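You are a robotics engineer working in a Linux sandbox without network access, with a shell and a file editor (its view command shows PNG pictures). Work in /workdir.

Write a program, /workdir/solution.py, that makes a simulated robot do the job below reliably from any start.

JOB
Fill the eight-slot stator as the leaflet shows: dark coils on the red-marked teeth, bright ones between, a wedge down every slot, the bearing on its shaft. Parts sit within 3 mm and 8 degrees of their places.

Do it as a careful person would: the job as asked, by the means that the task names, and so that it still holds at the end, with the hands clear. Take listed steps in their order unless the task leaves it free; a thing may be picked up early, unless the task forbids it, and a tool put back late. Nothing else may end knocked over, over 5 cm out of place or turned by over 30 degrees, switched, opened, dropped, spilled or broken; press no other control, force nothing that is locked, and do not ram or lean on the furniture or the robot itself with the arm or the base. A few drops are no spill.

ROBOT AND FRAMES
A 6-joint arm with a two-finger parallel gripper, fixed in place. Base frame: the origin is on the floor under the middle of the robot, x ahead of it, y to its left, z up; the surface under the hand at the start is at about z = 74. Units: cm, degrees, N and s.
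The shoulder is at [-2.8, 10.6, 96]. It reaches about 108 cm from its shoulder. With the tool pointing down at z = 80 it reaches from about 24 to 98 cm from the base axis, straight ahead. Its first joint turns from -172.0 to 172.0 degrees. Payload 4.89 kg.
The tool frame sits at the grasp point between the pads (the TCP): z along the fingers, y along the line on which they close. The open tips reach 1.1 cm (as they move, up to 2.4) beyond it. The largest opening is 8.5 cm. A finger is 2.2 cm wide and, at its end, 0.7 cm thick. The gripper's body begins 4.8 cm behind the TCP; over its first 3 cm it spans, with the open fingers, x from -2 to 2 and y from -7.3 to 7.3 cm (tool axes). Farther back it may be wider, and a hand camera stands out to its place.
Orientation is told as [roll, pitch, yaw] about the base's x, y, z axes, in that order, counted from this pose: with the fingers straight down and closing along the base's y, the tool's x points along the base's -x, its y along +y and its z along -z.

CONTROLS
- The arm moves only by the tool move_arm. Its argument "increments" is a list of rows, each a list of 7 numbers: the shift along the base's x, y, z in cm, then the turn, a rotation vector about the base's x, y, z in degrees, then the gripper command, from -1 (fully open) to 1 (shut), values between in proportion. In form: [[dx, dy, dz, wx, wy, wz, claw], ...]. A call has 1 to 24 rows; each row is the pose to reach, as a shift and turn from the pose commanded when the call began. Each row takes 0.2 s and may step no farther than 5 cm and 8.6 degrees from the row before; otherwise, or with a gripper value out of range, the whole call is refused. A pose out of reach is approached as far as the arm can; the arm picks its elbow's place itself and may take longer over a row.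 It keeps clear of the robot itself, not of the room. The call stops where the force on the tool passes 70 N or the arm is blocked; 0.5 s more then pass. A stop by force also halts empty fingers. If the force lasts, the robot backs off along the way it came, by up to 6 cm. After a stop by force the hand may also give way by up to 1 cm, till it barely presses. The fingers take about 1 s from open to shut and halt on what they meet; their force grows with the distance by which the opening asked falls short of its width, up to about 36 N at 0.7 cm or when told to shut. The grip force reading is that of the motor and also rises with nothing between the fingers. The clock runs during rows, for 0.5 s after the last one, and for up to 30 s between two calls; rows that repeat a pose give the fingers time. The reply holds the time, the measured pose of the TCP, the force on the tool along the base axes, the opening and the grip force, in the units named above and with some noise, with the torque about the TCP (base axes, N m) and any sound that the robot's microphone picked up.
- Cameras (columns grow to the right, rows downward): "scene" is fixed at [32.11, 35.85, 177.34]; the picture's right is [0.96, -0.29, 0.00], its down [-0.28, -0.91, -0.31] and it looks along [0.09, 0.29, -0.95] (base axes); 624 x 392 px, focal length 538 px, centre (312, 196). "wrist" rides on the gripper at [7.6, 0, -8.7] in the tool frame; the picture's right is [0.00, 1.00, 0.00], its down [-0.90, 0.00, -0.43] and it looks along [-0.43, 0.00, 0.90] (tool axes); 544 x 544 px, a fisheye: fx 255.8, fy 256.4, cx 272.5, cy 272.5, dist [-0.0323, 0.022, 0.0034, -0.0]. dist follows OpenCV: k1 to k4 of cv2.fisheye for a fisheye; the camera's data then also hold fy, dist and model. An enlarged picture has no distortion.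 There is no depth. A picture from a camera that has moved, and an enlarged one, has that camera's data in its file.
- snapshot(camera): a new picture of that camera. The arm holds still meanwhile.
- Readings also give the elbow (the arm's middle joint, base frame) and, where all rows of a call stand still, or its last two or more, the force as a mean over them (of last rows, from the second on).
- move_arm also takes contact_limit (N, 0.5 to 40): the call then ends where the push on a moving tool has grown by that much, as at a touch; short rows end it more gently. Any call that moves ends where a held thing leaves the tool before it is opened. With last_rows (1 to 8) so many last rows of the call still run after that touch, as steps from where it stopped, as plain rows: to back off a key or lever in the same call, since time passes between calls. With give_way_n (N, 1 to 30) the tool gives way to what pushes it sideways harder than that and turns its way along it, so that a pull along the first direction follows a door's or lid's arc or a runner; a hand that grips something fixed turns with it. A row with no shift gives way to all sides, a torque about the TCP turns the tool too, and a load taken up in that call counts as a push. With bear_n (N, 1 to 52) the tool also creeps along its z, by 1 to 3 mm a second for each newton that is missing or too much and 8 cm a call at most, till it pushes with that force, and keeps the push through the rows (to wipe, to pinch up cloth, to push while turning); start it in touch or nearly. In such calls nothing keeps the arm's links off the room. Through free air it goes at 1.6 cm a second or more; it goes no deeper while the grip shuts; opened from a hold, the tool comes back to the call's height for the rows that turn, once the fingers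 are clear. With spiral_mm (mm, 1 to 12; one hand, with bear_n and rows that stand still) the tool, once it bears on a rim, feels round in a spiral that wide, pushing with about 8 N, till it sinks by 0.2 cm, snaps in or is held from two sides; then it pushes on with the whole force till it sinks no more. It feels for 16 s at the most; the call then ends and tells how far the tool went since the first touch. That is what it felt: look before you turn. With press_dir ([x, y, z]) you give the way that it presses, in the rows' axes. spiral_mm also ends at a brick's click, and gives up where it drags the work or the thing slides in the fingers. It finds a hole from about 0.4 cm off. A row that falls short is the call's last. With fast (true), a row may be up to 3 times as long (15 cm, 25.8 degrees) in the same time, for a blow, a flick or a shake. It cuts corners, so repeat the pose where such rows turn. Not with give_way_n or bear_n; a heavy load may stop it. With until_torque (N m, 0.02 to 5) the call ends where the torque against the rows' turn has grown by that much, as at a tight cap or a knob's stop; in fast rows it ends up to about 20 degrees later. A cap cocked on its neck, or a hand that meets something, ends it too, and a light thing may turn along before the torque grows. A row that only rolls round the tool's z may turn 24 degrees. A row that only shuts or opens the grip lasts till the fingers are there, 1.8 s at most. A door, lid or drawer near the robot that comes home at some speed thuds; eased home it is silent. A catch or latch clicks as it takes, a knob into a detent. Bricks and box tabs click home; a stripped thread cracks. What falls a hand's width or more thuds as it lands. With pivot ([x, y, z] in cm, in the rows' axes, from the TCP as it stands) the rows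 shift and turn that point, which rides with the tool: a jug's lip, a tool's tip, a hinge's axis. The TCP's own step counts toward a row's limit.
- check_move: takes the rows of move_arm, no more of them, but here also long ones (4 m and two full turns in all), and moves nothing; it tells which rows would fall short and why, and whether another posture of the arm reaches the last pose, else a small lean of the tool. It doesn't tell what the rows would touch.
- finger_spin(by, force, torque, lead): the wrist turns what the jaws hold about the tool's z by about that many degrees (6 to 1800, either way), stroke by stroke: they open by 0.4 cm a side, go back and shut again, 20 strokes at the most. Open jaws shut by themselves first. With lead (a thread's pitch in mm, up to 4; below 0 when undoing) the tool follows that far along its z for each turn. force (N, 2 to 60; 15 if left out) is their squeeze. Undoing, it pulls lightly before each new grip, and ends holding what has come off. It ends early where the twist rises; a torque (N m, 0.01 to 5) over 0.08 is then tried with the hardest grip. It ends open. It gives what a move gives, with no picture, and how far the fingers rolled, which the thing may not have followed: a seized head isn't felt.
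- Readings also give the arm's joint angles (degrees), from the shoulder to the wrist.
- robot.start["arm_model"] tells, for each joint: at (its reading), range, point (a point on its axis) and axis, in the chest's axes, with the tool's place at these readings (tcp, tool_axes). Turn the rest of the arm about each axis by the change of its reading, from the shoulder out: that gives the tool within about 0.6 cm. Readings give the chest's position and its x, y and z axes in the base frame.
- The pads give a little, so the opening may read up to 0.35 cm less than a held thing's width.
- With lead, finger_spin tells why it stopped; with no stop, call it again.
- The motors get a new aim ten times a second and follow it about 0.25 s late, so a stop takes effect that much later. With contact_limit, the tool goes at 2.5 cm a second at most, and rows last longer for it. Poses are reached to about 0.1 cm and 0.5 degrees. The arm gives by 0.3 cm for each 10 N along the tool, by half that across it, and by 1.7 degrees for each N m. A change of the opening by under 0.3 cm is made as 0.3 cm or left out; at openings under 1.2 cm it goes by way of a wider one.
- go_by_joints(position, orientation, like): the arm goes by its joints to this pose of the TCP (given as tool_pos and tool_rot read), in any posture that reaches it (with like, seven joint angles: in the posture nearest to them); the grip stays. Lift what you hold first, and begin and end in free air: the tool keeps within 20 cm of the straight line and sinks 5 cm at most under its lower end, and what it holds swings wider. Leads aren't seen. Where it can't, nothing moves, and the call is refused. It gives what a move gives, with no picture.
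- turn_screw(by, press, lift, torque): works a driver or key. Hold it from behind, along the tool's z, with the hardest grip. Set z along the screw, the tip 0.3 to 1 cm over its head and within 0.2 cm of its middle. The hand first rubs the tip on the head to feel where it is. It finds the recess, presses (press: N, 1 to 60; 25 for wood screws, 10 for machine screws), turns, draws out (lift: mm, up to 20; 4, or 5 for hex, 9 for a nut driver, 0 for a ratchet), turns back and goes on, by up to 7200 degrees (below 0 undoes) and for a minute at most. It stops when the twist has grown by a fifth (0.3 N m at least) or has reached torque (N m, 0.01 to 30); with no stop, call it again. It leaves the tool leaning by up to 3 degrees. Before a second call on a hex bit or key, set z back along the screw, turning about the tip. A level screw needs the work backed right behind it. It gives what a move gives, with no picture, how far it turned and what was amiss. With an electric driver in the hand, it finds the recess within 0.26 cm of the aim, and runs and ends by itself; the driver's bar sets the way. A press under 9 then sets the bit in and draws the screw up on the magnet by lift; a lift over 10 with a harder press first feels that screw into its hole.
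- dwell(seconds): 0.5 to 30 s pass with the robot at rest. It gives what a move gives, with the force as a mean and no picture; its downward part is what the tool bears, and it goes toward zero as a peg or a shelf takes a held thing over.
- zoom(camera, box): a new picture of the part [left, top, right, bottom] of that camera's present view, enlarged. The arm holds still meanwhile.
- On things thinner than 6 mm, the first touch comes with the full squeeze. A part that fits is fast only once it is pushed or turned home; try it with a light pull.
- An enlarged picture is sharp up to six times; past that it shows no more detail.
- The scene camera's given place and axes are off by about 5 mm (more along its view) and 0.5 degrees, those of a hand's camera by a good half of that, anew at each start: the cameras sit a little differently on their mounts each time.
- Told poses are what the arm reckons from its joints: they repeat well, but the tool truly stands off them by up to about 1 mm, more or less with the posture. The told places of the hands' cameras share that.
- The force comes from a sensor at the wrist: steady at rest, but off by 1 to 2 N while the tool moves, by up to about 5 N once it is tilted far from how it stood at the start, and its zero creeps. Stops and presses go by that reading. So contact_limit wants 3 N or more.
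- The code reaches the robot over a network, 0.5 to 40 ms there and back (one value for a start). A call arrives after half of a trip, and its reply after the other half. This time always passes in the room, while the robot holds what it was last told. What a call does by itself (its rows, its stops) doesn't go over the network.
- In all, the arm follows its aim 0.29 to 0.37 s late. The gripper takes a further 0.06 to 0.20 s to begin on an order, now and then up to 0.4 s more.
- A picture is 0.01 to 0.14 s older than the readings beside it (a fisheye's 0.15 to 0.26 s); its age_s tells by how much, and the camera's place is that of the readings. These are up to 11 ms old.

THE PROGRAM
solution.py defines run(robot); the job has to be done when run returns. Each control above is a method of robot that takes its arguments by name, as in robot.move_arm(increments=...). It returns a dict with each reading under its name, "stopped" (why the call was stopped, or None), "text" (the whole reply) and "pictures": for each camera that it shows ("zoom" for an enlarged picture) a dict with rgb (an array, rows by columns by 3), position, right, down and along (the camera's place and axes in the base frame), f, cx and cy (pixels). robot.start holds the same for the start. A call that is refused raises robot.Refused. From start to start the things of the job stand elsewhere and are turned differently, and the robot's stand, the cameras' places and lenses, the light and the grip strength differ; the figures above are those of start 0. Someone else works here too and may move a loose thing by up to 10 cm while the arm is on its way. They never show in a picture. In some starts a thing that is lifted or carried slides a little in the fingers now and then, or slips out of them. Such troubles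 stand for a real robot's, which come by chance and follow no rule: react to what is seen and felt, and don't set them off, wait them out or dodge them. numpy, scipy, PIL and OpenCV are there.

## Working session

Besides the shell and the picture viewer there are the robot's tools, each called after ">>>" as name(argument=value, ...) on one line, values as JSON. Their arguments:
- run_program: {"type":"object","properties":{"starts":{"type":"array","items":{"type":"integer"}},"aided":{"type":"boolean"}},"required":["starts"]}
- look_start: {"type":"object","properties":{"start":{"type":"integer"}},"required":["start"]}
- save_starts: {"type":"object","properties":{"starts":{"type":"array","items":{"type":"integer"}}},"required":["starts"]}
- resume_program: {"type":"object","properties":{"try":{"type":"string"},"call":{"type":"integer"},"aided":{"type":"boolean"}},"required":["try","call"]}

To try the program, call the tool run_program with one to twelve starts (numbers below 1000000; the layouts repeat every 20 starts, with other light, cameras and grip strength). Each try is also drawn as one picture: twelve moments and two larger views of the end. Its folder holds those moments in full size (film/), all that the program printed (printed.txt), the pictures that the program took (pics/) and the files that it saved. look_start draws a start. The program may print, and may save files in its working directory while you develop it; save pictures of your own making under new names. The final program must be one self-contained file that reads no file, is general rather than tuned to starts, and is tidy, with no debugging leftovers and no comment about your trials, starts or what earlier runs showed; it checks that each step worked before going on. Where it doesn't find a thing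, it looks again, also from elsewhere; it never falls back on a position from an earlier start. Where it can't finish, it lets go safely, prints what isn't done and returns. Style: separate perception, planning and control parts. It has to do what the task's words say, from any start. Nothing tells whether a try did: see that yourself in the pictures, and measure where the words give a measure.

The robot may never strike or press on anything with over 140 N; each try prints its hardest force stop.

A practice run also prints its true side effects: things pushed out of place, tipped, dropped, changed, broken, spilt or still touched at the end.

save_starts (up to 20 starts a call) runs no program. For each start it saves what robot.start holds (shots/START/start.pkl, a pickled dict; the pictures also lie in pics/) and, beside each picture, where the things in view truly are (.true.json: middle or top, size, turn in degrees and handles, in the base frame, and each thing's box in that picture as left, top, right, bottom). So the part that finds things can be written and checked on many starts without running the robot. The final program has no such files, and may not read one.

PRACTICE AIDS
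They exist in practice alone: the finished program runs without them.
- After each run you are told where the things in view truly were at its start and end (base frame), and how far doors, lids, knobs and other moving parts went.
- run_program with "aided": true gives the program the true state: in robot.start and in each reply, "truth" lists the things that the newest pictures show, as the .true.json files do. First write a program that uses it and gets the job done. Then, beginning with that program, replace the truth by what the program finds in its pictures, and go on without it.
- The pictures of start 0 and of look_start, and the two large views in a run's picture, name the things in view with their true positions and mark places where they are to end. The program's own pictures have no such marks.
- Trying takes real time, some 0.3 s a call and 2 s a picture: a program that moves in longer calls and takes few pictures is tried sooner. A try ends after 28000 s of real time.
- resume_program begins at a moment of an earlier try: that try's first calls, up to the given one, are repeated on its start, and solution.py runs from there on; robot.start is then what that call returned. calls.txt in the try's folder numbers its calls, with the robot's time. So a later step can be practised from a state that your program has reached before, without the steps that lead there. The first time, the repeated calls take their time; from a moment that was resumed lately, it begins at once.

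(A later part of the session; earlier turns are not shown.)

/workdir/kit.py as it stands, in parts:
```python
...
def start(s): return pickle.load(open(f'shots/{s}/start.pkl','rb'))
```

```bash
cd /workdir && ls && cat src/a_head.py src/b_shapes.py
```

```text
an1.py
an2.py
an3.py
an4.py
core.py
devlib.py
geo.py
kit.py
main.py
mont.py
pics
runs
shots
solution.py
src
start0
survey.py
t1.py
x_stator.npy
"""Fills the eight-slot stator: dark coils, bright coils, wedges, then the bearing.

Lengths are in cm, angles in degrees, forces in N. Poses are 4x4 matrices in the base frame.
The hand's frame has its origin at the TCP, y along the closing line and z from the finger
tips towards the wrist; the hand camera stands on its -x side.
"""
import itertools
from collections import namedtuple

import cv2
import numpy as np
from scipy.ndimage import map_coordinates
from scipy.optimize import least_squares
from scipy.spatial.transform import Rotation

# ======================================================================================
# Dimensions of the kit and of the hand
# ======================================================================================

TABLE_Z = 74.0
STATOR_HEIGHT = 9.3         # top of the teeth over the table
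TRAY_FLOOR = 1.2            # foot of a part in its tray over the table
TRAY_TOP = 2.2              # below this height a tray may hide the parts in it

HUB_RADIUS = 3.4
LINER_END = 5.24
LINER_HALF_WIDTH = 0.82
TOOTH_TIP = 6.28
TOOTH_HEIGHT = 2.1
GROOVE_RADIUS = 5.43
SHAFT_TOP = 5.2
SHAFT_SHOULDER = 1.2

COIL_HALF = np.array([0.78, 1.29, 2.2])     # along the window's axis, across it, upright
COIL_WINDOW = np.array([0.87, 1.15])
WEDGE_HALF = np.array([1.9, 0.145, 1.6])    # width, thickness, height
WEDGE_HEAD = 1.1
WEDGE_BODY_HALF_WIDTH = 1.69
WEDGE_CHAMFER = 0.3
BEARING_HALF = np.array([1.75, 1.75, 0.55])

MAX_GAP = 8.5
PAD_HALF_WIDTH = 1.1
TIP_LENGTH = 2.35           # finger tips beyond the TCP at the openings used here

UP = np.array([0.0, 0.0, 1.0])


# ======================================================================================
# Geometry
# ======================================================================================

def frame(x=0.0, y=0.0, z=0.0, roll=0.0, pitch=0.0, yaw=0.0):
    pose = np.eye(4)
    pose[:3, :3] = Rotation.from_euler('xyz', [roll, pitch, yaw], degrees=True).as_matrix()
    pose[:3, 3] = x, y, z
    return pose


def twist(step):
    """The pose for a shift and a rotation vector."""
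    pose = np.eye(4)
    pose[:3, :3] = Rotation.from_rotvec(step[3:], degrees=True).as_matrix()
    pose[:3, 3] = step[:3]
    return pose


def untwist(pose):
    return np.r_[pose[:3, 3], Rotation.from_matrix(pose[:3, :3]).as_rotvec(degrees=True)]


def inverse(pose):
    return np.linalg.inv(pose)


def apply(pose, points):
    return np.asarray(points, float) @ pose[:3, :3].T + pose[:3, 3]


def place(pose):
    return pose[:3, 3]


def shifted(pose, by):
    """The pose moved along the base's axes."""
    return frame(*by) @ pose


def heading(vector):
    return np.degrees(np.arctan2(vector[1], vector[0]))


def wrap(angle):
    return (angle + 180.0) % 360.0 - 180.0


def unit(vectors):
    return vectors / (np.linalg.norm(vectors, axis=-1, keepdims=True) + 1e-12)


def level_distance(a, b):
    return np.linalg.norm((np.asarray(a) - b)[..., :2], axis=-1)


# ======================================================================================
# Perception: what the things look like
# ======================================================================================

# Each edge is looked for in a mix of log R, G and B that is higher on its inner side.
COPPER, WHITE, RED, RED_TAPE, BAMBOO, SEAL, CREASE = range(7)
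CHANNELS = np.array([[0.7, 0.0, -0.7], [0.0, 0.0, 0.7], [0.8, -0.8, 0.0], [1.2, -0.4, 0.0],
                     [-0.4, 1.8, -0.4], [-0.33, -0.33, -0.33], [0.7, 0.7, 0.7]], np.float32)

Edges = namedtuple('Edges', 'point tangent outward channel')


def select(edges, keep):
    return Edges(*(field[keep] for field in edges))


def join(parts):
    return Edges(*(np.concatenate(fields) for fields in zip(*parts)))


def along_outline(corners, spacing):
    """Evenly spaced points and tangents on a closed polygon."""
    sides = np.roll(corners, -1, axis=0) - corners
    lengths = np.linalg.norm(sides, axis=1)
    ends = np.cumsum(lengths)
    at = np.arange(spacing / 2, ends[-1], spacing)
    side = np.searchsorted(ends, at)
    share = 1 - (ends[side] - at) / lengths[side]
    return corners[side] + share[:, None] * sides[side], unit(sides[side])


class Shape:
    """A thing's edges: the outlines of its convex solids and the marks on its faces."""

    def __init__(self, spacing):
        self.spacing = spacing
        self.solids = []
        self.marks = []
        self.facing = np.zeros((0, 4))

    def add_solid(self, points, channel):
        self.solids.append((np.array(points, float), channel))

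    def add_mark(self, points, tangents, outward, channel, normal, min_facing=0.25):
        """A mark shows where the cosine between its normal and the sight line is enough."""
        count = len(points)
        tangents, outward = (np.broadcast_to(v, (count, 3)) for v in (tangents, outward))
        self.marks.append(Edges(points, tangents, outward, np.full(count, channel)))
        self.facing = np.vstack([self.facing, np.tile([*normal, min_facing], (count, 1))])

    def add_line(self, start, end, outward, channel, normal, count=None, min_facing=0.25):
        start, end = np.array(start, float), np.array(end, float)
        count = count or max(2, round(np.linalg.norm(end - start) / self.spacing))
        points = start + np.outer((np.arange(count) + 0.5) / count, end - start)
        self.add_mark(points, unit(end - start), outward, channel, normal, min_facing)

    def add_circle(self, centre, radius, channel, inner_side=1, normal=UP):
        turn = np.linspace(0, 2 * np.pi, max(12, round(6.3 * radius / self.spacing)), False)
        radial = np.c_[np.cos(turn), np.sin(turn), 0 * turn]
        self.add_mark(centre + radius * radial, np.cross(UP, radial), inner_side * radial,
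                      channel, normal)

    def add_patch(self, pose, x0, x1, half_width, channel):
        """A rectangle that faces up."""
        def line(a, b, outward):
            a, b = np.array(a), np.array(b)
            ends = apply(pose, [a + 0.1 * (b - a), b - 0.1 * (b - a)])
            self.add_line(*ends, pose[:3, :3] @ outward, channel, UP)
        for x, side in ((x0, -1), (x1, 1)):
            line((x, -half_width, 0), (x, half_width, 0), (side, 0, 0))
            line((x0, side * half_width, 0), (x1, side * half_width, 0), (0, side, 0))

    def edges(self, eye):
        """The edges that show from a point given in the thing's frame."""
        found = []
        if self.marks:
            marks = join(self.marks)
            facing = (unit(eye - marks.point) * self.facing[:, :3]).sum(1)
            found.append(select(marks, facing > self.facing[:, 3]))
        sight = -unit(eye)
        right = unit(np.cross(sight, [0.31, 0.57, 0.76]))
        axes = np.array([right, np.cross(sight, right), sight])

        def flatten(points):
            seen = (points - eye) @ axes.T
            return (100 * seen[:, :2] / seen[:, 2:]).astype(np.float32)

        hulls = [solid[cv2.convexHull(flatten(solid), returnPoints=False).ravel()]
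                 for solid, _ in self.solids]
        for hull, (solid, channel) in zip(hulls, self.solids):
            points, tangents = along_outline(hull, self.spacing)
            outward = unit(np.cross(tangents, points - eye))
            outward *= np.sign((outward * (points - solid.mean(0))).sum(1))[:, None]
            keep = np.ones(len(points), bool)
            for other in (flatten(h) for h in hulls if h is not hull):
                keep &= [cv2.pointPolygonTest(other, tuple(p.tolist()), False) < 0
                         for p in flatten(points + 0.03 * outward)]
            found.append(select(Edges(points, tangents, outward,
                                      np.full(len(points), channel)), keep))
        return join(found)


def mirrored(points):
    """The points with all their mirror images in x and y."""
    return [np.multiply(p, (sx, sy, 1)) for p in points for sx in (-1, 1) for sy in (-1, 1)]


def stator_shape(liners=True, red_marks=True):
    """Origin on the axis, level with the top of the teeth; x along a red-marked tooth."""
    shape = Shape(0.3)
    for tooth in range(8):
        pose = frame(yaw=45 * tooth)
        if liners:
            shape.add_patch(pose, HUB_RADIUS, LINER_END, LINER_HALF_WIDTH, WHITE)
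        if red_marks and tooth % 2 == 0:
            shape.add_patch(pose, 5.902, 6.215, 0.606, RED)
            shape.add_circle(apply(pose, (2.744, 0, 0)), 0.476, RED)
    return shape


def coil_shape(tape):
    """Origin in the middle of the window, x along the window's axis."""
    shape = Shape(0.15)
    corner, fillet = 0.75, 0.2
    half = COIL_HALF - (0.02, 0.0, 0.04)
    quarter = np.radians(np.linspace(0, 90, 7))
    body = []
    for a, b, side in itertools.product(quarter, quarter, (-1, 1)):
        radius = corner - fillet + fillet * np.cos(b)
        body.append((half[0] - fillet + fillet * np.sin(b), half[1] - corner + radius * np.cos(a),
                     side * (half[2] - corner + radius * np.sin(a))))
    shape.add_solid(mirrored(body), COPPER)
    face, top = COIL_HALF[0], COIL_HALF[2] - 0.02
    wide, high = COIL_WINDOW
    for end, side in itertools.product((-1, 1), repeat=2):
        shape.add_line((-0.45, 0.2 * side, top * end), (0.45, 0.2 * side, top * end),
                       (0, side, 0), tape, (0, 0, end))
        shape.add_line((face * side, -0.16, top * end), (face * side, 0.16, top * end),
                       (side, 0, 0), tape, (0.6 * -side, 0, 0.8 * end), 5, 0.75)
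        shape.add_line((face * side, -0.16, high * end), (face * side, 0.16, high * end),
                       (0, 0, -end), tape, (side, 0, 0), 5)
        for edge in (-1, 1):
            shape.add_line((face * side, 0.24 * edge, 1.3 * end),
                           (face * side, 0.24 * edge, 1.85 * end), (0, edge, 0), tape, (side, 0, 0))
        shape.add_line((0.5 * side, wide * end, -1.0), (0.5 * side, wide * end, 1.0),
                       (0, -end, 0), COPPER, (side, 0, 0), min_facing=0.9)
    return shape


def wedge_shape():
    """Origin in the middle of the wedge, y across its thickness, the broad head up."""
    shape = Shape(0.1)
    width, thick, top = WEDGE_HALF
    body, shoulder = WEDGE_BODY_HALF_WIDTH, top - WEDGE_HEAD
    shape.add_solid(mirrored([(width, thick, top), (width, thick, shoulder)]), BAMBOO)
    shape.add_solid(mirrored([(body, thick, shoulder), (body, thick, WEDGE_CHAMFER - top),
                              (body - WEDGE_CHAMFER, thick, -top)]), BAMBOO)
    for side in (-1, 1):
        shape.add_line((width * side, -0.09, top), (width * side, 0.09, top), (side, 0, 0),
                       CREASE, (side, 0, 0), 3)
    return shape


def bearing_shape():
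    """Origin in the middle of the bearing; its mark is the dark seal between the steel rings."""
    shape = Shape(0.2)
    top = BEARING_HALF[2] * UP
    shape.add_circle(top, 1.46, SEAL)
    shape.add_circle(top, 1.06, SEAL, inner_side=-1)
    return shape
```

```bash
cd /workdir && cat src/c_vision.py && cat devlib.py && cat kit.py && cat t1.py
```

```text
# ======================================================================================
# Perception: pictures, searching and fitting
# ======================================================================================

Fit = namedtuple('Fit', 'pose support')
Match = namedtuple('Match', 'edges pixel normal found')


class View:
    """A picture with the pose and lens of its camera (x right, y down, z along the sight)."""

    def __init__(self, rgb, pose, focal, centre, distortion=None):
        self.rgb, self.pose = rgb, pose
        self.focal, self.centre, self.distortion = np.array(focal), np.array(centre), distortion
        self.hand = None

    @classmethod
    def of(cls, picture):
        pose = np.eye(4)
        axes = np.column_stack([picture[key] for key in ('right', 'down', 'along')])
        pose[:3, :3] = Rotation.from_matrix(axes).as_matrix()
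        pose[:3, 3] = picture['position']
        return cls(picture['rgb'], pose, (picture['f'], picture.get('fy', picture['f'])),
                   (picture['cx'], picture['cy']),
                   picture['dist'] if picture.get('model') == 'fisheye' else None)

    def project(self, points, pose=None):
        pose = self.pose if pose is None else pose
        seen = (np.asarray(points, float) - place(pose)) @ pose[:3, :3]
        flat, depth = seen[..., :2], seen[..., 2:]
        if self.distortion is None:
            return self.centre + self.focal * flat / np.maximum(depth, 1e-3)
        angle = np.arctan2(np.linalg.norm(flat, axis=-1, keepdims=True), depth)
        bent = angle * (1 + sum(k * angle ** (2 * i + 2) for i, k in enumerate(self.distortion)))
        return self.centre + self.focal * bent * unit(flat)

    def shows(self, pixels, margin=0):
        size = np.array(self.rgb.shape[1::-1])
        return ((pixels >= margin) & (pixels <= size - 1 - margin)).all(-1)

    def colours(self, pixels):
        rows_columns = [pixels[..., 1], pixels[..., 0]]
        return np.stack([map_coordinates(self.rgb[..., c], rows_columns, np.float32, 1, 'nearest')
                         for c in range(3)], -1)

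    def plan(self, centre, half, scale):
        """The picture redrawn as seen straight down, at `scale` pixels a cm at centre's height."""
        middle = round(half * scale)
        steps = np.arange(-middle, middle + 1) / scale
        x, y = np.meshgrid(steps, -steps)
        pixels = self.project(np.dstack([x, y, 0 * x]) + centre).astype(np.float32)
        eye = place(self.pose)
        excess = self.focal[0] / np.linalg.norm(eye - centre) / scale
        source = cv2.GaussianBlur(self.rgb, (0, 0), 0.4 * excess) if excess > 1.5 else self.rgb
        rgb = cv2.remap(source, pixels, None, cv2.INTER_LINEAR)
        offset = (eye - centre)[:2] * (scale, -scale)
        return View(rgb, frame(*eye, roll=180), [scale * (eye[2] - centre[2])] * 2, middle + offset)

    def ground(self, pixels, z):
        """The points at height z that the pixels of an undistorted picture show."""
        flat = (np.asarray(pixels) - self.centre) / self.focal
        rays = np.concatenate([flat, np.ones_like(flat[..., :1])], -1) @ self.pose[:3, :3].T
        return place(self.pose) + rays * (z - self.pose[2, 3]) / rays[..., 2:]


def log_colour(rgb):
    return np.log(rgb.astype(np.float32) + 10)


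def visible_edges(view, shape, pose, floor):
    """A thing's edges above the height `floor`, with their pixels and outward normals."""
    edges = shape.edges(apply(inverse(pose), place(view.pose)))
    edges = select(edges, apply(pose, edges.point)[:, 2] > floor)
    pixel, ahead, out = (view.project(apply(pose, edges.point + 0.01 * step))
                         for step in (0, edges.tangent, edges.outward))
    normal = unit((ahead - pixel)[:, ::-1] * (1, -1))
    normal *= np.sign((normal * (out - pixel)).sum(1))[:, None]
    return edges, pixel, normal


def direction_weights(normal):
    """Weights that keep one long straight edge from outvoting the short ones across it."""
    alike = (normal @ normal.T) ** 8
    weights = alike.sum(1) ** -0.7
    return weights / max(weights.sum(), 1e-9)


def match_edges(view, shape, pose, reach, floor):
    """Looks for each edge within `reach` cm across its expected place."""
    edges, pixel, normal = visible_edges(view, shape, pose, floor)
    scale = view.focal[0] / np.linalg.norm(place(pose) - place(view.pose))
    span = max(reach * scale, 2.0) + 2.5
    inside = view.shows(pixel, span)
    edges, pixel, normal = select(edges, inside), pixel[inside], normal[inside]
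    steps = np.arange(-round(2 * span), round(2 * span) + 1) / 2
    line = pixel[:, None] + steps[:, None] * normal[:, None]
    sideways = normal[:, None, ::-1] * (1, -1)
    profile = sum(view.colours(line + k * sideways) for k in (-1.5, 0, 1.5)) / 3
    level = np.einsum('nsc,nc->ns', log_colour(profile), CHANNELS[edges.channel])
    drop = level[:, :-6] - level[:, 6:]
    drop = np.where(edges.channel[:, None] == CREASE, np.abs(drop), drop)
    steps, rows = steps[3:-3], np.arange(len(pixel))
    peak = (drop * (1 - 0.4 * (steps / span) ** 2)).argmax(1)
    found = (drop[rows, peak] > 0.1) & (peak > 0) & (peak < len(steps) - 1)
    change = np.linalg.norm(profile[:, 2:-4] - profile[:, 4:-2], axis=2)
    change *= np.abs(steps - steps[peak, None]) <= 2
    change = np.maximum(change - 0.5 * change.max(1, keepdims=True), 0)
    offset = (change @ steps) / (change.sum(1) + 1e-9)
    return Match(edges, pixel + offset[:, None] * normal, normal, found)


def misfit(view, match, pose, camera=None):
    """How many pixels each edge lies off the place where it was found."""
    pixel = view.project(apply(pose, match.edges.point), camera)
    return ((pixel - match.pixel) * match.normal).sum(1)


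def support(view, shape, pose, floor=-np.inf, tolerance=0.04):
    """The share of a thing's edges that the picture bears out."""
    match = match_edges(view, shape, pose, 1.5 * tolerance, floor)
    if len(match.found) < 12:
        return 0.0
    scale = view.focal[0] / np.linalg.norm(place(pose) - place(view.pose))
    close = np.abs(misfit(view, match, pose)) < max(tolerance * scale, 1.0)
    return float(direction_weights(match.normal) @ (match.found & close))


def fit(views, shape, guess, spread, floor=-np.inf, reaches=(0.3, 0.2, 0.12, 0.06, 0.04)):
    """Refines a pose; `spread` tells how far it may be off along and about its own axes."""
    spread = np.array(spread, float)
    step = np.zeros(6)
    probes = np.diag([1e-3, 1e-3, 1e-3, 1e-2, 1e-2, 1e-2])
    for reach in reaches:
        matches = [match_edges(view, shape, guess @ twist(step), reach, floor) for view in views]
        if sum(match.found.sum() for match in matches) < 8:
            return Fit(guess, 0.0)
        shares = np.concatenate([direction_weights(m.normal) * m.found for m in matches])
        width = np.concatenate([
            np.full(len(m.found), max(0.6, 0.25 * reach * view.focal[0]
                                      / np.linalg.norm(place(guess) - place(view.pose))))
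            for view, m in zip(views, matches)])

        def errors(at):
            pose = guess @ twist(at)
            return np.concatenate([misfit(v, m, pose) for v, m in zip(views, matches)])

        error = errors(step)
        slope = np.column_stack([(errors(step + p) - error) / p.max() for p in probes]) * spread
        scaled = start = step / spread
        for _ in range(6):
            left = error + slope @ (scaled - start)
            weighted = slope.T * (30 * shares / (width ** 2 + left ** 2))
            scaled = scaled - np.linalg.solve(weighted @ slope + np.eye(6), weighted @ left + scaled)
        step = scaled * spread
    pose = guess @ twist(step)
    return Fit(pose, float(np.mean([support(view, shape, pose, floor) for view in views])))


def edge_responses(rgb, channel):
    """For each of 16 directions, how clearly the channel falls that way near each pixel."""
    level = cv2.GaussianBlur(log_colour(rgb) @ CHANNELS[channel], (0, 0), 0.7)
    gx, gy = (cv2.Sobel(level, -1, dx, 1 - dx) / 8 for dx in (1, 0))
    known = cv2.erode(rgb.max(2), np.ones((5, 5), np.uint8)) > 0
    responses = []
    for turn in np.arange(16) * np.pi / 8:
        c, s = np.float32(np.cos(turn)), np.float32(np.sin(turn))
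        fall = -(c * gx + s * gy) - 1.2 * np.abs(c * gy - s * gx)
        response = np.clip(fall / 0.08, 0, 1) * known
        responses.append(0.5 * response + 0.5 * cv2.dilate(response, np.ones((3, 3), np.uint8)))
    return responses


def spot(view, shape, attitudes, centre, half, scale, floor=-np.inf, least=0.4, apart=1.5):
    """Searches a level square for a thing in any of the attitudes; the best places come first."""
    border = round(7 * scale)
    plan = view.plan(centre, half + 7, scale)
    size = plan.rgb.shape[0] - 2 * border
    tile = round(12 * scale) if shape.solids else size
    best = np.zeros((size, size), np.float32)
    which = np.zeros((size, size), int)
    responses = {}
    for top, left in itertools.product(range(0, size, tile), repeat=2):
        area = np.s_[top:top + tile, left:left + tile]
        rows, columns = best[area].shape
        if not plan.rgb[border:, border:][area].any():
            continue
        middle = np.array([left + columns / 2, top + rows / 2]) + border
        for index, attitude in enumerate(attitudes):
            pose = shifted(attitude, plan.ground(middle, centre[2]))
            edges, pixel, normal = visible_edges(plan, shape, pose, floor)
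            corner = np.rint(np.clip(pixel - middle, -border, border)).astype(int) + border
            way = np.rint(np.arctan2(normal[:, 1], normal[:, 0]) * 8 / np.pi).astype(int) % 16
            score = np.zeros((rows, columns), np.float32)
            for (x, y), channel, k, weight in zip(corner + (left, top), edges.channel, way,
                                                  direction_weights(normal)):
                if channel not in responses:
                    responses[channel] = edge_responses(plan.rgb, channel)
                score += np.float32(weight) * responses[channel][k][y:y + rows, x:x + columns]
            which[area][score > best[area]] = index
            np.maximum(best[area], score, out=best[area])
    window = np.ones((2 * round(apart * scale) + 1,) * 2, np.uint8)
    peaks = np.argwhere((best >= cv2.dilate(best, window)) & (best > least))
    found = [Fit(shifted(attitudes[which[y, x]], plan.ground((x + border, y + border), centre[2])),
                 float(best[y, x])) for y, x in peaks]
    return sorted(found, key=lambda f: -f.support)

import numpy as np, cv2, pickle, time
from scipy.spatial.transform import Rotation as Rot
R0=np.diag([-1.,1.,-1.])
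def rpy(r,p,y): return Rot.from_euler('xyz',[r,p,y],degrees=True).as_matrix()
class Arm:
    def __init__(s,robot):
        s.r=robot; s.last=robot.start
        s.p=np.array(robot.start['tool_pos'],float); s.R=rpy(*robot.start['tool_rot']); s.g=1-2*min(8.5,robot.start['finger_gap'])/8.5
    def go(s,p=None,R=None,g=None,step=4.5,hold=1,**kw):
        p=s.p if p is None else np.array(p,float); R=s.R if R is None else R; g=s.g if g is None else g
        while True:
            d=p-s.p; w=Rot.from_matrix(R@s.R.T).as_rotvec(degrees=True)
            n=max(1,int(np.ceil(max(np.linalg.norm(d)/step,np.linalg.norm(w)/8.0))))
            m=min(n,24-hold)
            rows=[[*(d*k/n),*(w*k/n),g] for k in range(1,m+1)]
            if m==n: rows+= [rows[-1]]*hold
            s.last=s.r.move_arm(increments=[[float(x) for x in r] for r in rows],**kw)
            s.g=g
            if s.last['stopped']:
                print('STOP',s.last['stopped'])
                s.p=np.array(s.last['tool_pos'],float); s.R=rpy(*s.last['tool_rot']); return s.last
            s.p=s.p+d*m/n; s.R=Rot.from_rotvec(w*m/n,degrees=True).as_matrix()@s.R
            if m==n: return s.last
def fish_project(c,P):
    q=np.array(P,float)-c['position']
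    x,y,z=q@c['right'],q@c['down'],q@c['along']
    if c.get('model')!='fisheye': return np.stack([c['cx']+c['f']*x/z,c['cy']+c.get('fy',c['f'])*y/z],-1)
    r=np.hypot(x,y); t=np.arctan2(r,z); k=c['dist']
    td=t*(1+k[0]*t**2+k[1]*t**4+k[2]*t**6+k[3]*t**8)
    return np.stack([c['cx']+c['f']*td*x/r,c['cy']+c['fy']*td*y/r],-1)
def camR(c): return np.stack([c['right'],c['down'],c['along']],1)
class Eye:
    def __init__(s,arm):
        s.a=arm; st=arm.r.start; c=st['pictures']['wrist']; s.c={k:v for k,v in c.items() if k!='rgb'}
        Rt=rpy(*st['tool_rot']); s.t=Rt.T@(c['position']-st['tool_pos']); s.R=Rt.T@camR(c); s.log=[]
    def cam(s):
        c=dict(s.c); R=s.a.R@s.R; c.update(position=s.a.p+s.a.R@s.t,right=R[:,0],down=R[:,1],along=R[:,2]); return c
    def look(s,P,rad,tag=''):
        c=s.cam(); u=fish_project(c,P); h=max(8,c['f']*rad/np.linalg.norm(np.array(P)-c['position']))
        b=np.clip([u[0]-h,u[1]-h,u[0]+h,u[1]+h],0,544)
        z=s.a.r.zoom(camera='wrist',box=[int(round(x)) for x in b])['pictures']['zoom']
        z=dict(z); z['tag']=tag; z['state']={k:v for k,v in s.a.last.items() if k not in('pictures','truth')}; s.log.append(z); return z
    def snap(s,tag=''):
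        z=dict(s.a.r.snapshot(camera='wrist')['pictures']['wrist']); z['tag']=tag; z['state']={k:v for k,v in s.a.last.items() if k not in('pictures','truth')}; s.log.append(z); return z
    def save(s): pickle.dump(s.log,open('log.pkl','wb'))
def claw(gap): return float(np.clip(1-2*gap/8.5,-1,1))
def show(r,tag=''):
    print(tag,r['time_s'],r['tool_pos'],r['tool_rot'],'F',r['contact_force'],'M',r['moment'],'gap',r['finger_gap'],r['grasp_force'],r['stopped'],{k:v for k,v in r.items() if k not in ('stopped','text','time_s','tool_pos','tool_rot','contact_force','moment','finger_gap','grasp_force','joint angles','elbow',"joints allow a turn about the tool's z of",'chest position','chest axes','pictures','truth')})
def settle(a,p,R,n=3,verbose=True):
    p=np.array(p,float); r=a.go(p,R)
    for i in range(n):
        dp=p-r['tool_pos']; dR=R@rpy(*r['tool_rot']).T; w=Rot.from_matrix(dR).as_rotvec(degrees=True)
        if verbose: print('  settle',dp.round(2),w.round(2))
        if np.abs(dp).max()<.015 and np.abs(w).max()<.12: break
        r=a.go(a.p+dp,dR@a.R)
    return r
import json,pickle,numpy as np
from devlib import rpy
def kit(s):
    th={}
    for c in ('scene','wrist'):
        for t in json.load(open(f'shots/{s%20}/pics/000_{c}.true.json'))['things']: th[(t['name'],tuple(t['centre']))]=t
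    T=list(th.values()); co=[t for t in T if 'coil' in t['name']]
    c=np.mean([t['centre'] for t in co],0); yaw=co[0]['yaw']; K=rpy(0,0,yaw)
    S=c+K@[-2,-23.5,0]; S[2]=83.3
    return S,K,yaw
def start(s): return pickle.load(open(f'shots/{s}/start.pkl','rb'))
from core import *; from kit import kit,start
import time
sh=stator_shape(red_marks=False); att=[frame(yaw=a) for a in np.arange(0,45,5)]
for s in range(0,60):
    S,K,yaw=kit(s); st=start(s); out=[]
    for c in ('scene','wrist'):
        v=View.of(st['pictures'][c]); t=time.time()
        f=spot(v,sh,att,np.array([50,30,83.3]),65,4,least=.2,apart=8)
        out.append(' '.join(f"{x.support:.2f}@{np.linalg.norm(place(x.pose)-S):4.1f}" for x in f[:2]).ljust(22))
    print(s,*out,round(time.time()-t,1), end=' | ' if s%2==0 else '\n')
```

```bash
cd /workdir && cat main.py && cat geo.py && cat mont.py && ls runs runs/008_start2 && python3 -c "
from kit import *
st=start(0)
for k,v in st.items():
    if k not in ('pictures','text'): print(k,v)
print({k:v for k,v in st['pictures']['wrist'].items() if k!='rgb'})
import pickle
for r in ('006','007','008'):
    L=pickle.load(open(f'runs/{r}_start2/log.pkl','rb'))
    print(r,[(i,z['tag']) for i,z in enumerate(L)])
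"
```

```text
def run(robot):
    a=Arm(robot); e=Eye(a); Z=np.array([0,0,1.])
    T=robot.start['truth']
    c=np.mean([t['centre'] for t in T if 'coil' in t['name']],0); w=np.mean([t['centre'] for t in T if 'wedge' in t['name']],0)
    yaw=[t['yaw'] for t in T if 'coil' in t['name']][0]; K=rpy(0,0,yaw)
    S=c+K@[-2,-23.5,0]; S[2]=83.3
    B=S+K@[13,-10.5,0]; B[2]=75.7
    a.go([*a.p[:2],108]); a.go([*(B+K@[-4,0,0])[:2],108],K); a.go(B+K@[-4,0,20],K)
    z=e.look(B,10,'b')
    r=robot.zoom(camera='wrist',box=[230,230,314,314])
    print('OUT',[(t['name'][-7:],(K.T@(t['centre']-S)).round(1).tolist(),t['tilt'],t['size']) for t in r['truth'] if 'bear' in t['name']], S.round(1),yaw)
    out=[]
    for u,v,zz in ((5.5,31,79.3),(5.5,31,94),(-1.5,31,79.3),(5.5,-31,80),(5.5,-31,94),(15,-12.5,96)):
        P=S+K@[u,v,0]; P[2]=zz
        r=robot.check_move(increments=[[*map(float,P-a.p),0,0,0,-1]]); out.append(r['text'][:200])
    print('CHK',out)
import pickle,numpy as np,cv2
from scipy.optimize import least_squares
from scipy.ndimage import map_coordinates, gaussian_filter
from devlib import *
np.set_printoptions(suppress=True,precision=3,linewidth=170)
def cpose(c,he):
    R=camR(c); return c['position']+R@he[:3], R@Rot.from_rotvec(he[3:],degrees=True).as_matrix()
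def proj(c,P,he=np.zeros(6)):
    p,R=cpose(c,he); q=(np.array(P,float)-p)@R
    return np.stack([c['cx']+c['f']*q[...,0]/q[...,2],c['cy']+c['f']*q[...,1]/q[...,2]],-1)
def ray(c,u,he):
    p,R=cpose(c,he); u=np.array(u,float)
    d=np.stack([(u[...,0]-c['cx'])/c['f'],(u[...,1]-c['cy'])/c['f'],np.ones(u.shape[:-1])],-1)@R.T
    return p,d
def rect(c,he,o,ex,ey,half,ppc=100):
    g=np.arange(-half*ppc,half*ppc+1)/ppc
    X,Y=np.meshgrid(g,-g); P=np.array(o)+X[...,None]*np.array(ex)+Y[...,None]*np.array(ey)
    u=proj(c,P,he).astype(np.float32)
    return cv2.remap(c['rgb'],u[...,0],u[...,1],cv2.INTER_CUBIC)
def grid(im,half,ppc=100,step=0.5):
    im=im[...,::-1].copy(); ov=im.copy()
    for v in np.arange(-np.floor(half/step)*step,half+1e-6,step):
        k=int(round((v+half)*ppc)); n=im.shape[0]-1
        cv2.line(ov,(k,0),(k,n),(0,255,0),1); cv2.line(ov,(0,k),(n,k),(0,255,0),1)
        cv2.putText(im,f'{v:.1f}',(k+2,12),0,.4,(0,255,255)); cv2.putText(im,f'{-v:.1f}',(2,k-2),0,.4,(0,255,255))
    return cv2.addWeighted(im,.75,ov,.25,0)
def search(ch,u,n,w,pol):
    t=np.arange(-w,w+.01,.25)
    S=u[:,None]+t[None,:,None]*n[:,None]
    v=map_coordinates(ch,[S[...,1],S[...,0]],order=1,mode='nearest')
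    g=(v[:,4:]-v[:,:-4])*pol; tt=t[2:-2]
    if pol==0: g=np.abs(v[:,4:]-v[:,:-4])
    k=g.argmax(1); ok=(k>2)&(k<len(tt)-3); i=np.arange(len(u)); gm=g[i,k]
    wgt=np.clip(g-0.5*gm[:,None],0,None)*(np.abs(tt[None]-tt[k][:,None])<3)
    off=(wgt*tt).sum(1)/(wgt.sum(1)+1e-9)
    ok&=(u>w).all(1)&(u<543-w).all(1)
    return u+off[:,None]*n,gm,ok
import sys,cv2,numpy as np
def mont(files,out,cols,scale=1.0):
    ims=[cv2.imread(f) if isinstance(f,str) else f for f in files]
    h=max(i.shape[0] for i in ims); w=max(i.shape[1] for i in ims)
    ims=[cv2.copyMakeBorder(i,0,h-i.shape[0],0,w-i.shape[1],cv2.BORDER_CONSTANT) for i in ims]
    while len(ims)%cols: ims.append(ims[0]*0)
    m=np.vstack([np.hstack(ims[r:r+cols]) for r in range(0,len(ims),cols)])
    if scale!=1: m=cv2.resize(m,None,fx=scale,fy=scale,interpolation=cv2.INTER_AREA if scale<1 else cv2.INTER_CUBIC)
    cv2.imwrite(out,m)
if __name__=='__main__':
    mont(sys.argv[4:],sys.argv[1],int(sys.argv[2]),float(sys.argv[3]))
runs:
002_start1
004_start2
005_start2
006_start2
007_start2
008_start2
009_start11
009_start13
009_start3
009_start6
009_start7
009_start9

runs/008_start2:
calls.txt
film
film.png
log.pkl
pics
printed.txt
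solution.py
stopped None
time_s 0.0
tool_pos [40.46, 46.05, 114.86]
tool_rot [0.0, 0.0, 0.0]
contact_force [0.0, 0.0, 0.0]
moment [0.0, 0.0, 0.0]
finger_gap 8.52
grasp_force 0.1
joint angles [39.7, 9.1, 0.0, 79.3, 88.4, 90.0, 39.7]
elbow [10.71, 4.89, 138.0]
chest position [-0.01, 0.01, 95.99]
chest axes [[1.0, 0.0, 0.0], [0.0, 1.0, 0.0], [0.0, 0.0, 1.0]]
arm_model {'at': [39.71, 9.14, 0.0, 79.25, 88.4, 90.02, 39.72], 'range': [[-170.0, 170.0], [-95.0, 112.0], [0.0, 0.0], [2.0, 164.0], [-66.0, 273.0], [-170.0, 170.0], [-175.0, 175.0]], 'point': [[6.0, 0.0, 0.0], [-2.82, 10.62, 0.0], [-2.82, 10.62, 0.0], [10.75, 4.85, 41.96], [40.89, 29.89, 43.06], [32.77, 39.66, 43.06], [40.47, 46.05, 33.06]], 'axis': [[0.0, 0.0, 1.0], [-0.639, 0.7692, 0.0], [0.0, 0.0, 0.0], [-0.639, 0.7692, 0.0], [0.639, -0.7692, 0.0], [-0.7692, -0.639, -0.0002], [0.0004, -0.0001, -1.0]], 'slides': [False, False, False, False, False, False, False], 'tcp': [40.47, 46.05, 18.86], 'tool_axes': [[-1.0, 0.0001, -0.0004], [0.0001, 1.0, -0.0001], [0.0004, -0.0001, -1.0]]}
{'position': array([ 32.85,  45.99, 123.48]), 'right': array([-0.,  1.,  0.]), 'down': array([ 0.9023, -0.    ,  0.431 ]), 'along': array([ 0.431 , -0.    , -0.9023]), 'f': 255.8, 'cx': 272.5, 'cy': 272.5, 'fy': 256.4, 'dist': array([-0.0323,  0.022 ,  0.0034, -0.    ]), 'model': 'fisheye', 'age_s': 0.209}
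006 [(0, 'tip'), (1, 'stator'), (2, 'tip'), (3, 'stator'), (4, 'side'), (5, 'side'), (6, 'side'), (7, 'side'), (8, 'side'), (9, 'side'), (10, 'coiltop'), (11, 'coil'), (12, 'coils'), (13, 'coilside'), (14, 'coil'), (15, 'wtop'), (16, 'w'), (17, 'wside'), (18, 'w'), (19, 'b'), (20, 'shut'), (21, 'shut')]
007 [(0, 'pre'), (1, 'open'), (2, 'shut'), (3, 'held'), (4, ''), (5, 'pre'), (6, 'in'), (7, 'after')]
008 [(0, 'in'), (1, 'in'), (2, 'in'), (3, 'after'), (4, 'wopen'), (5, 'wheld'), (6, 'wpre'), (7, 'wafter'), (8, 'wopen'), (9, 'wheld'), (10, 'wpre'), (11, 'wafter'), (12, 'b'), (13, 'bheld'), (14, 'bpre'), (15, 'end')]
```

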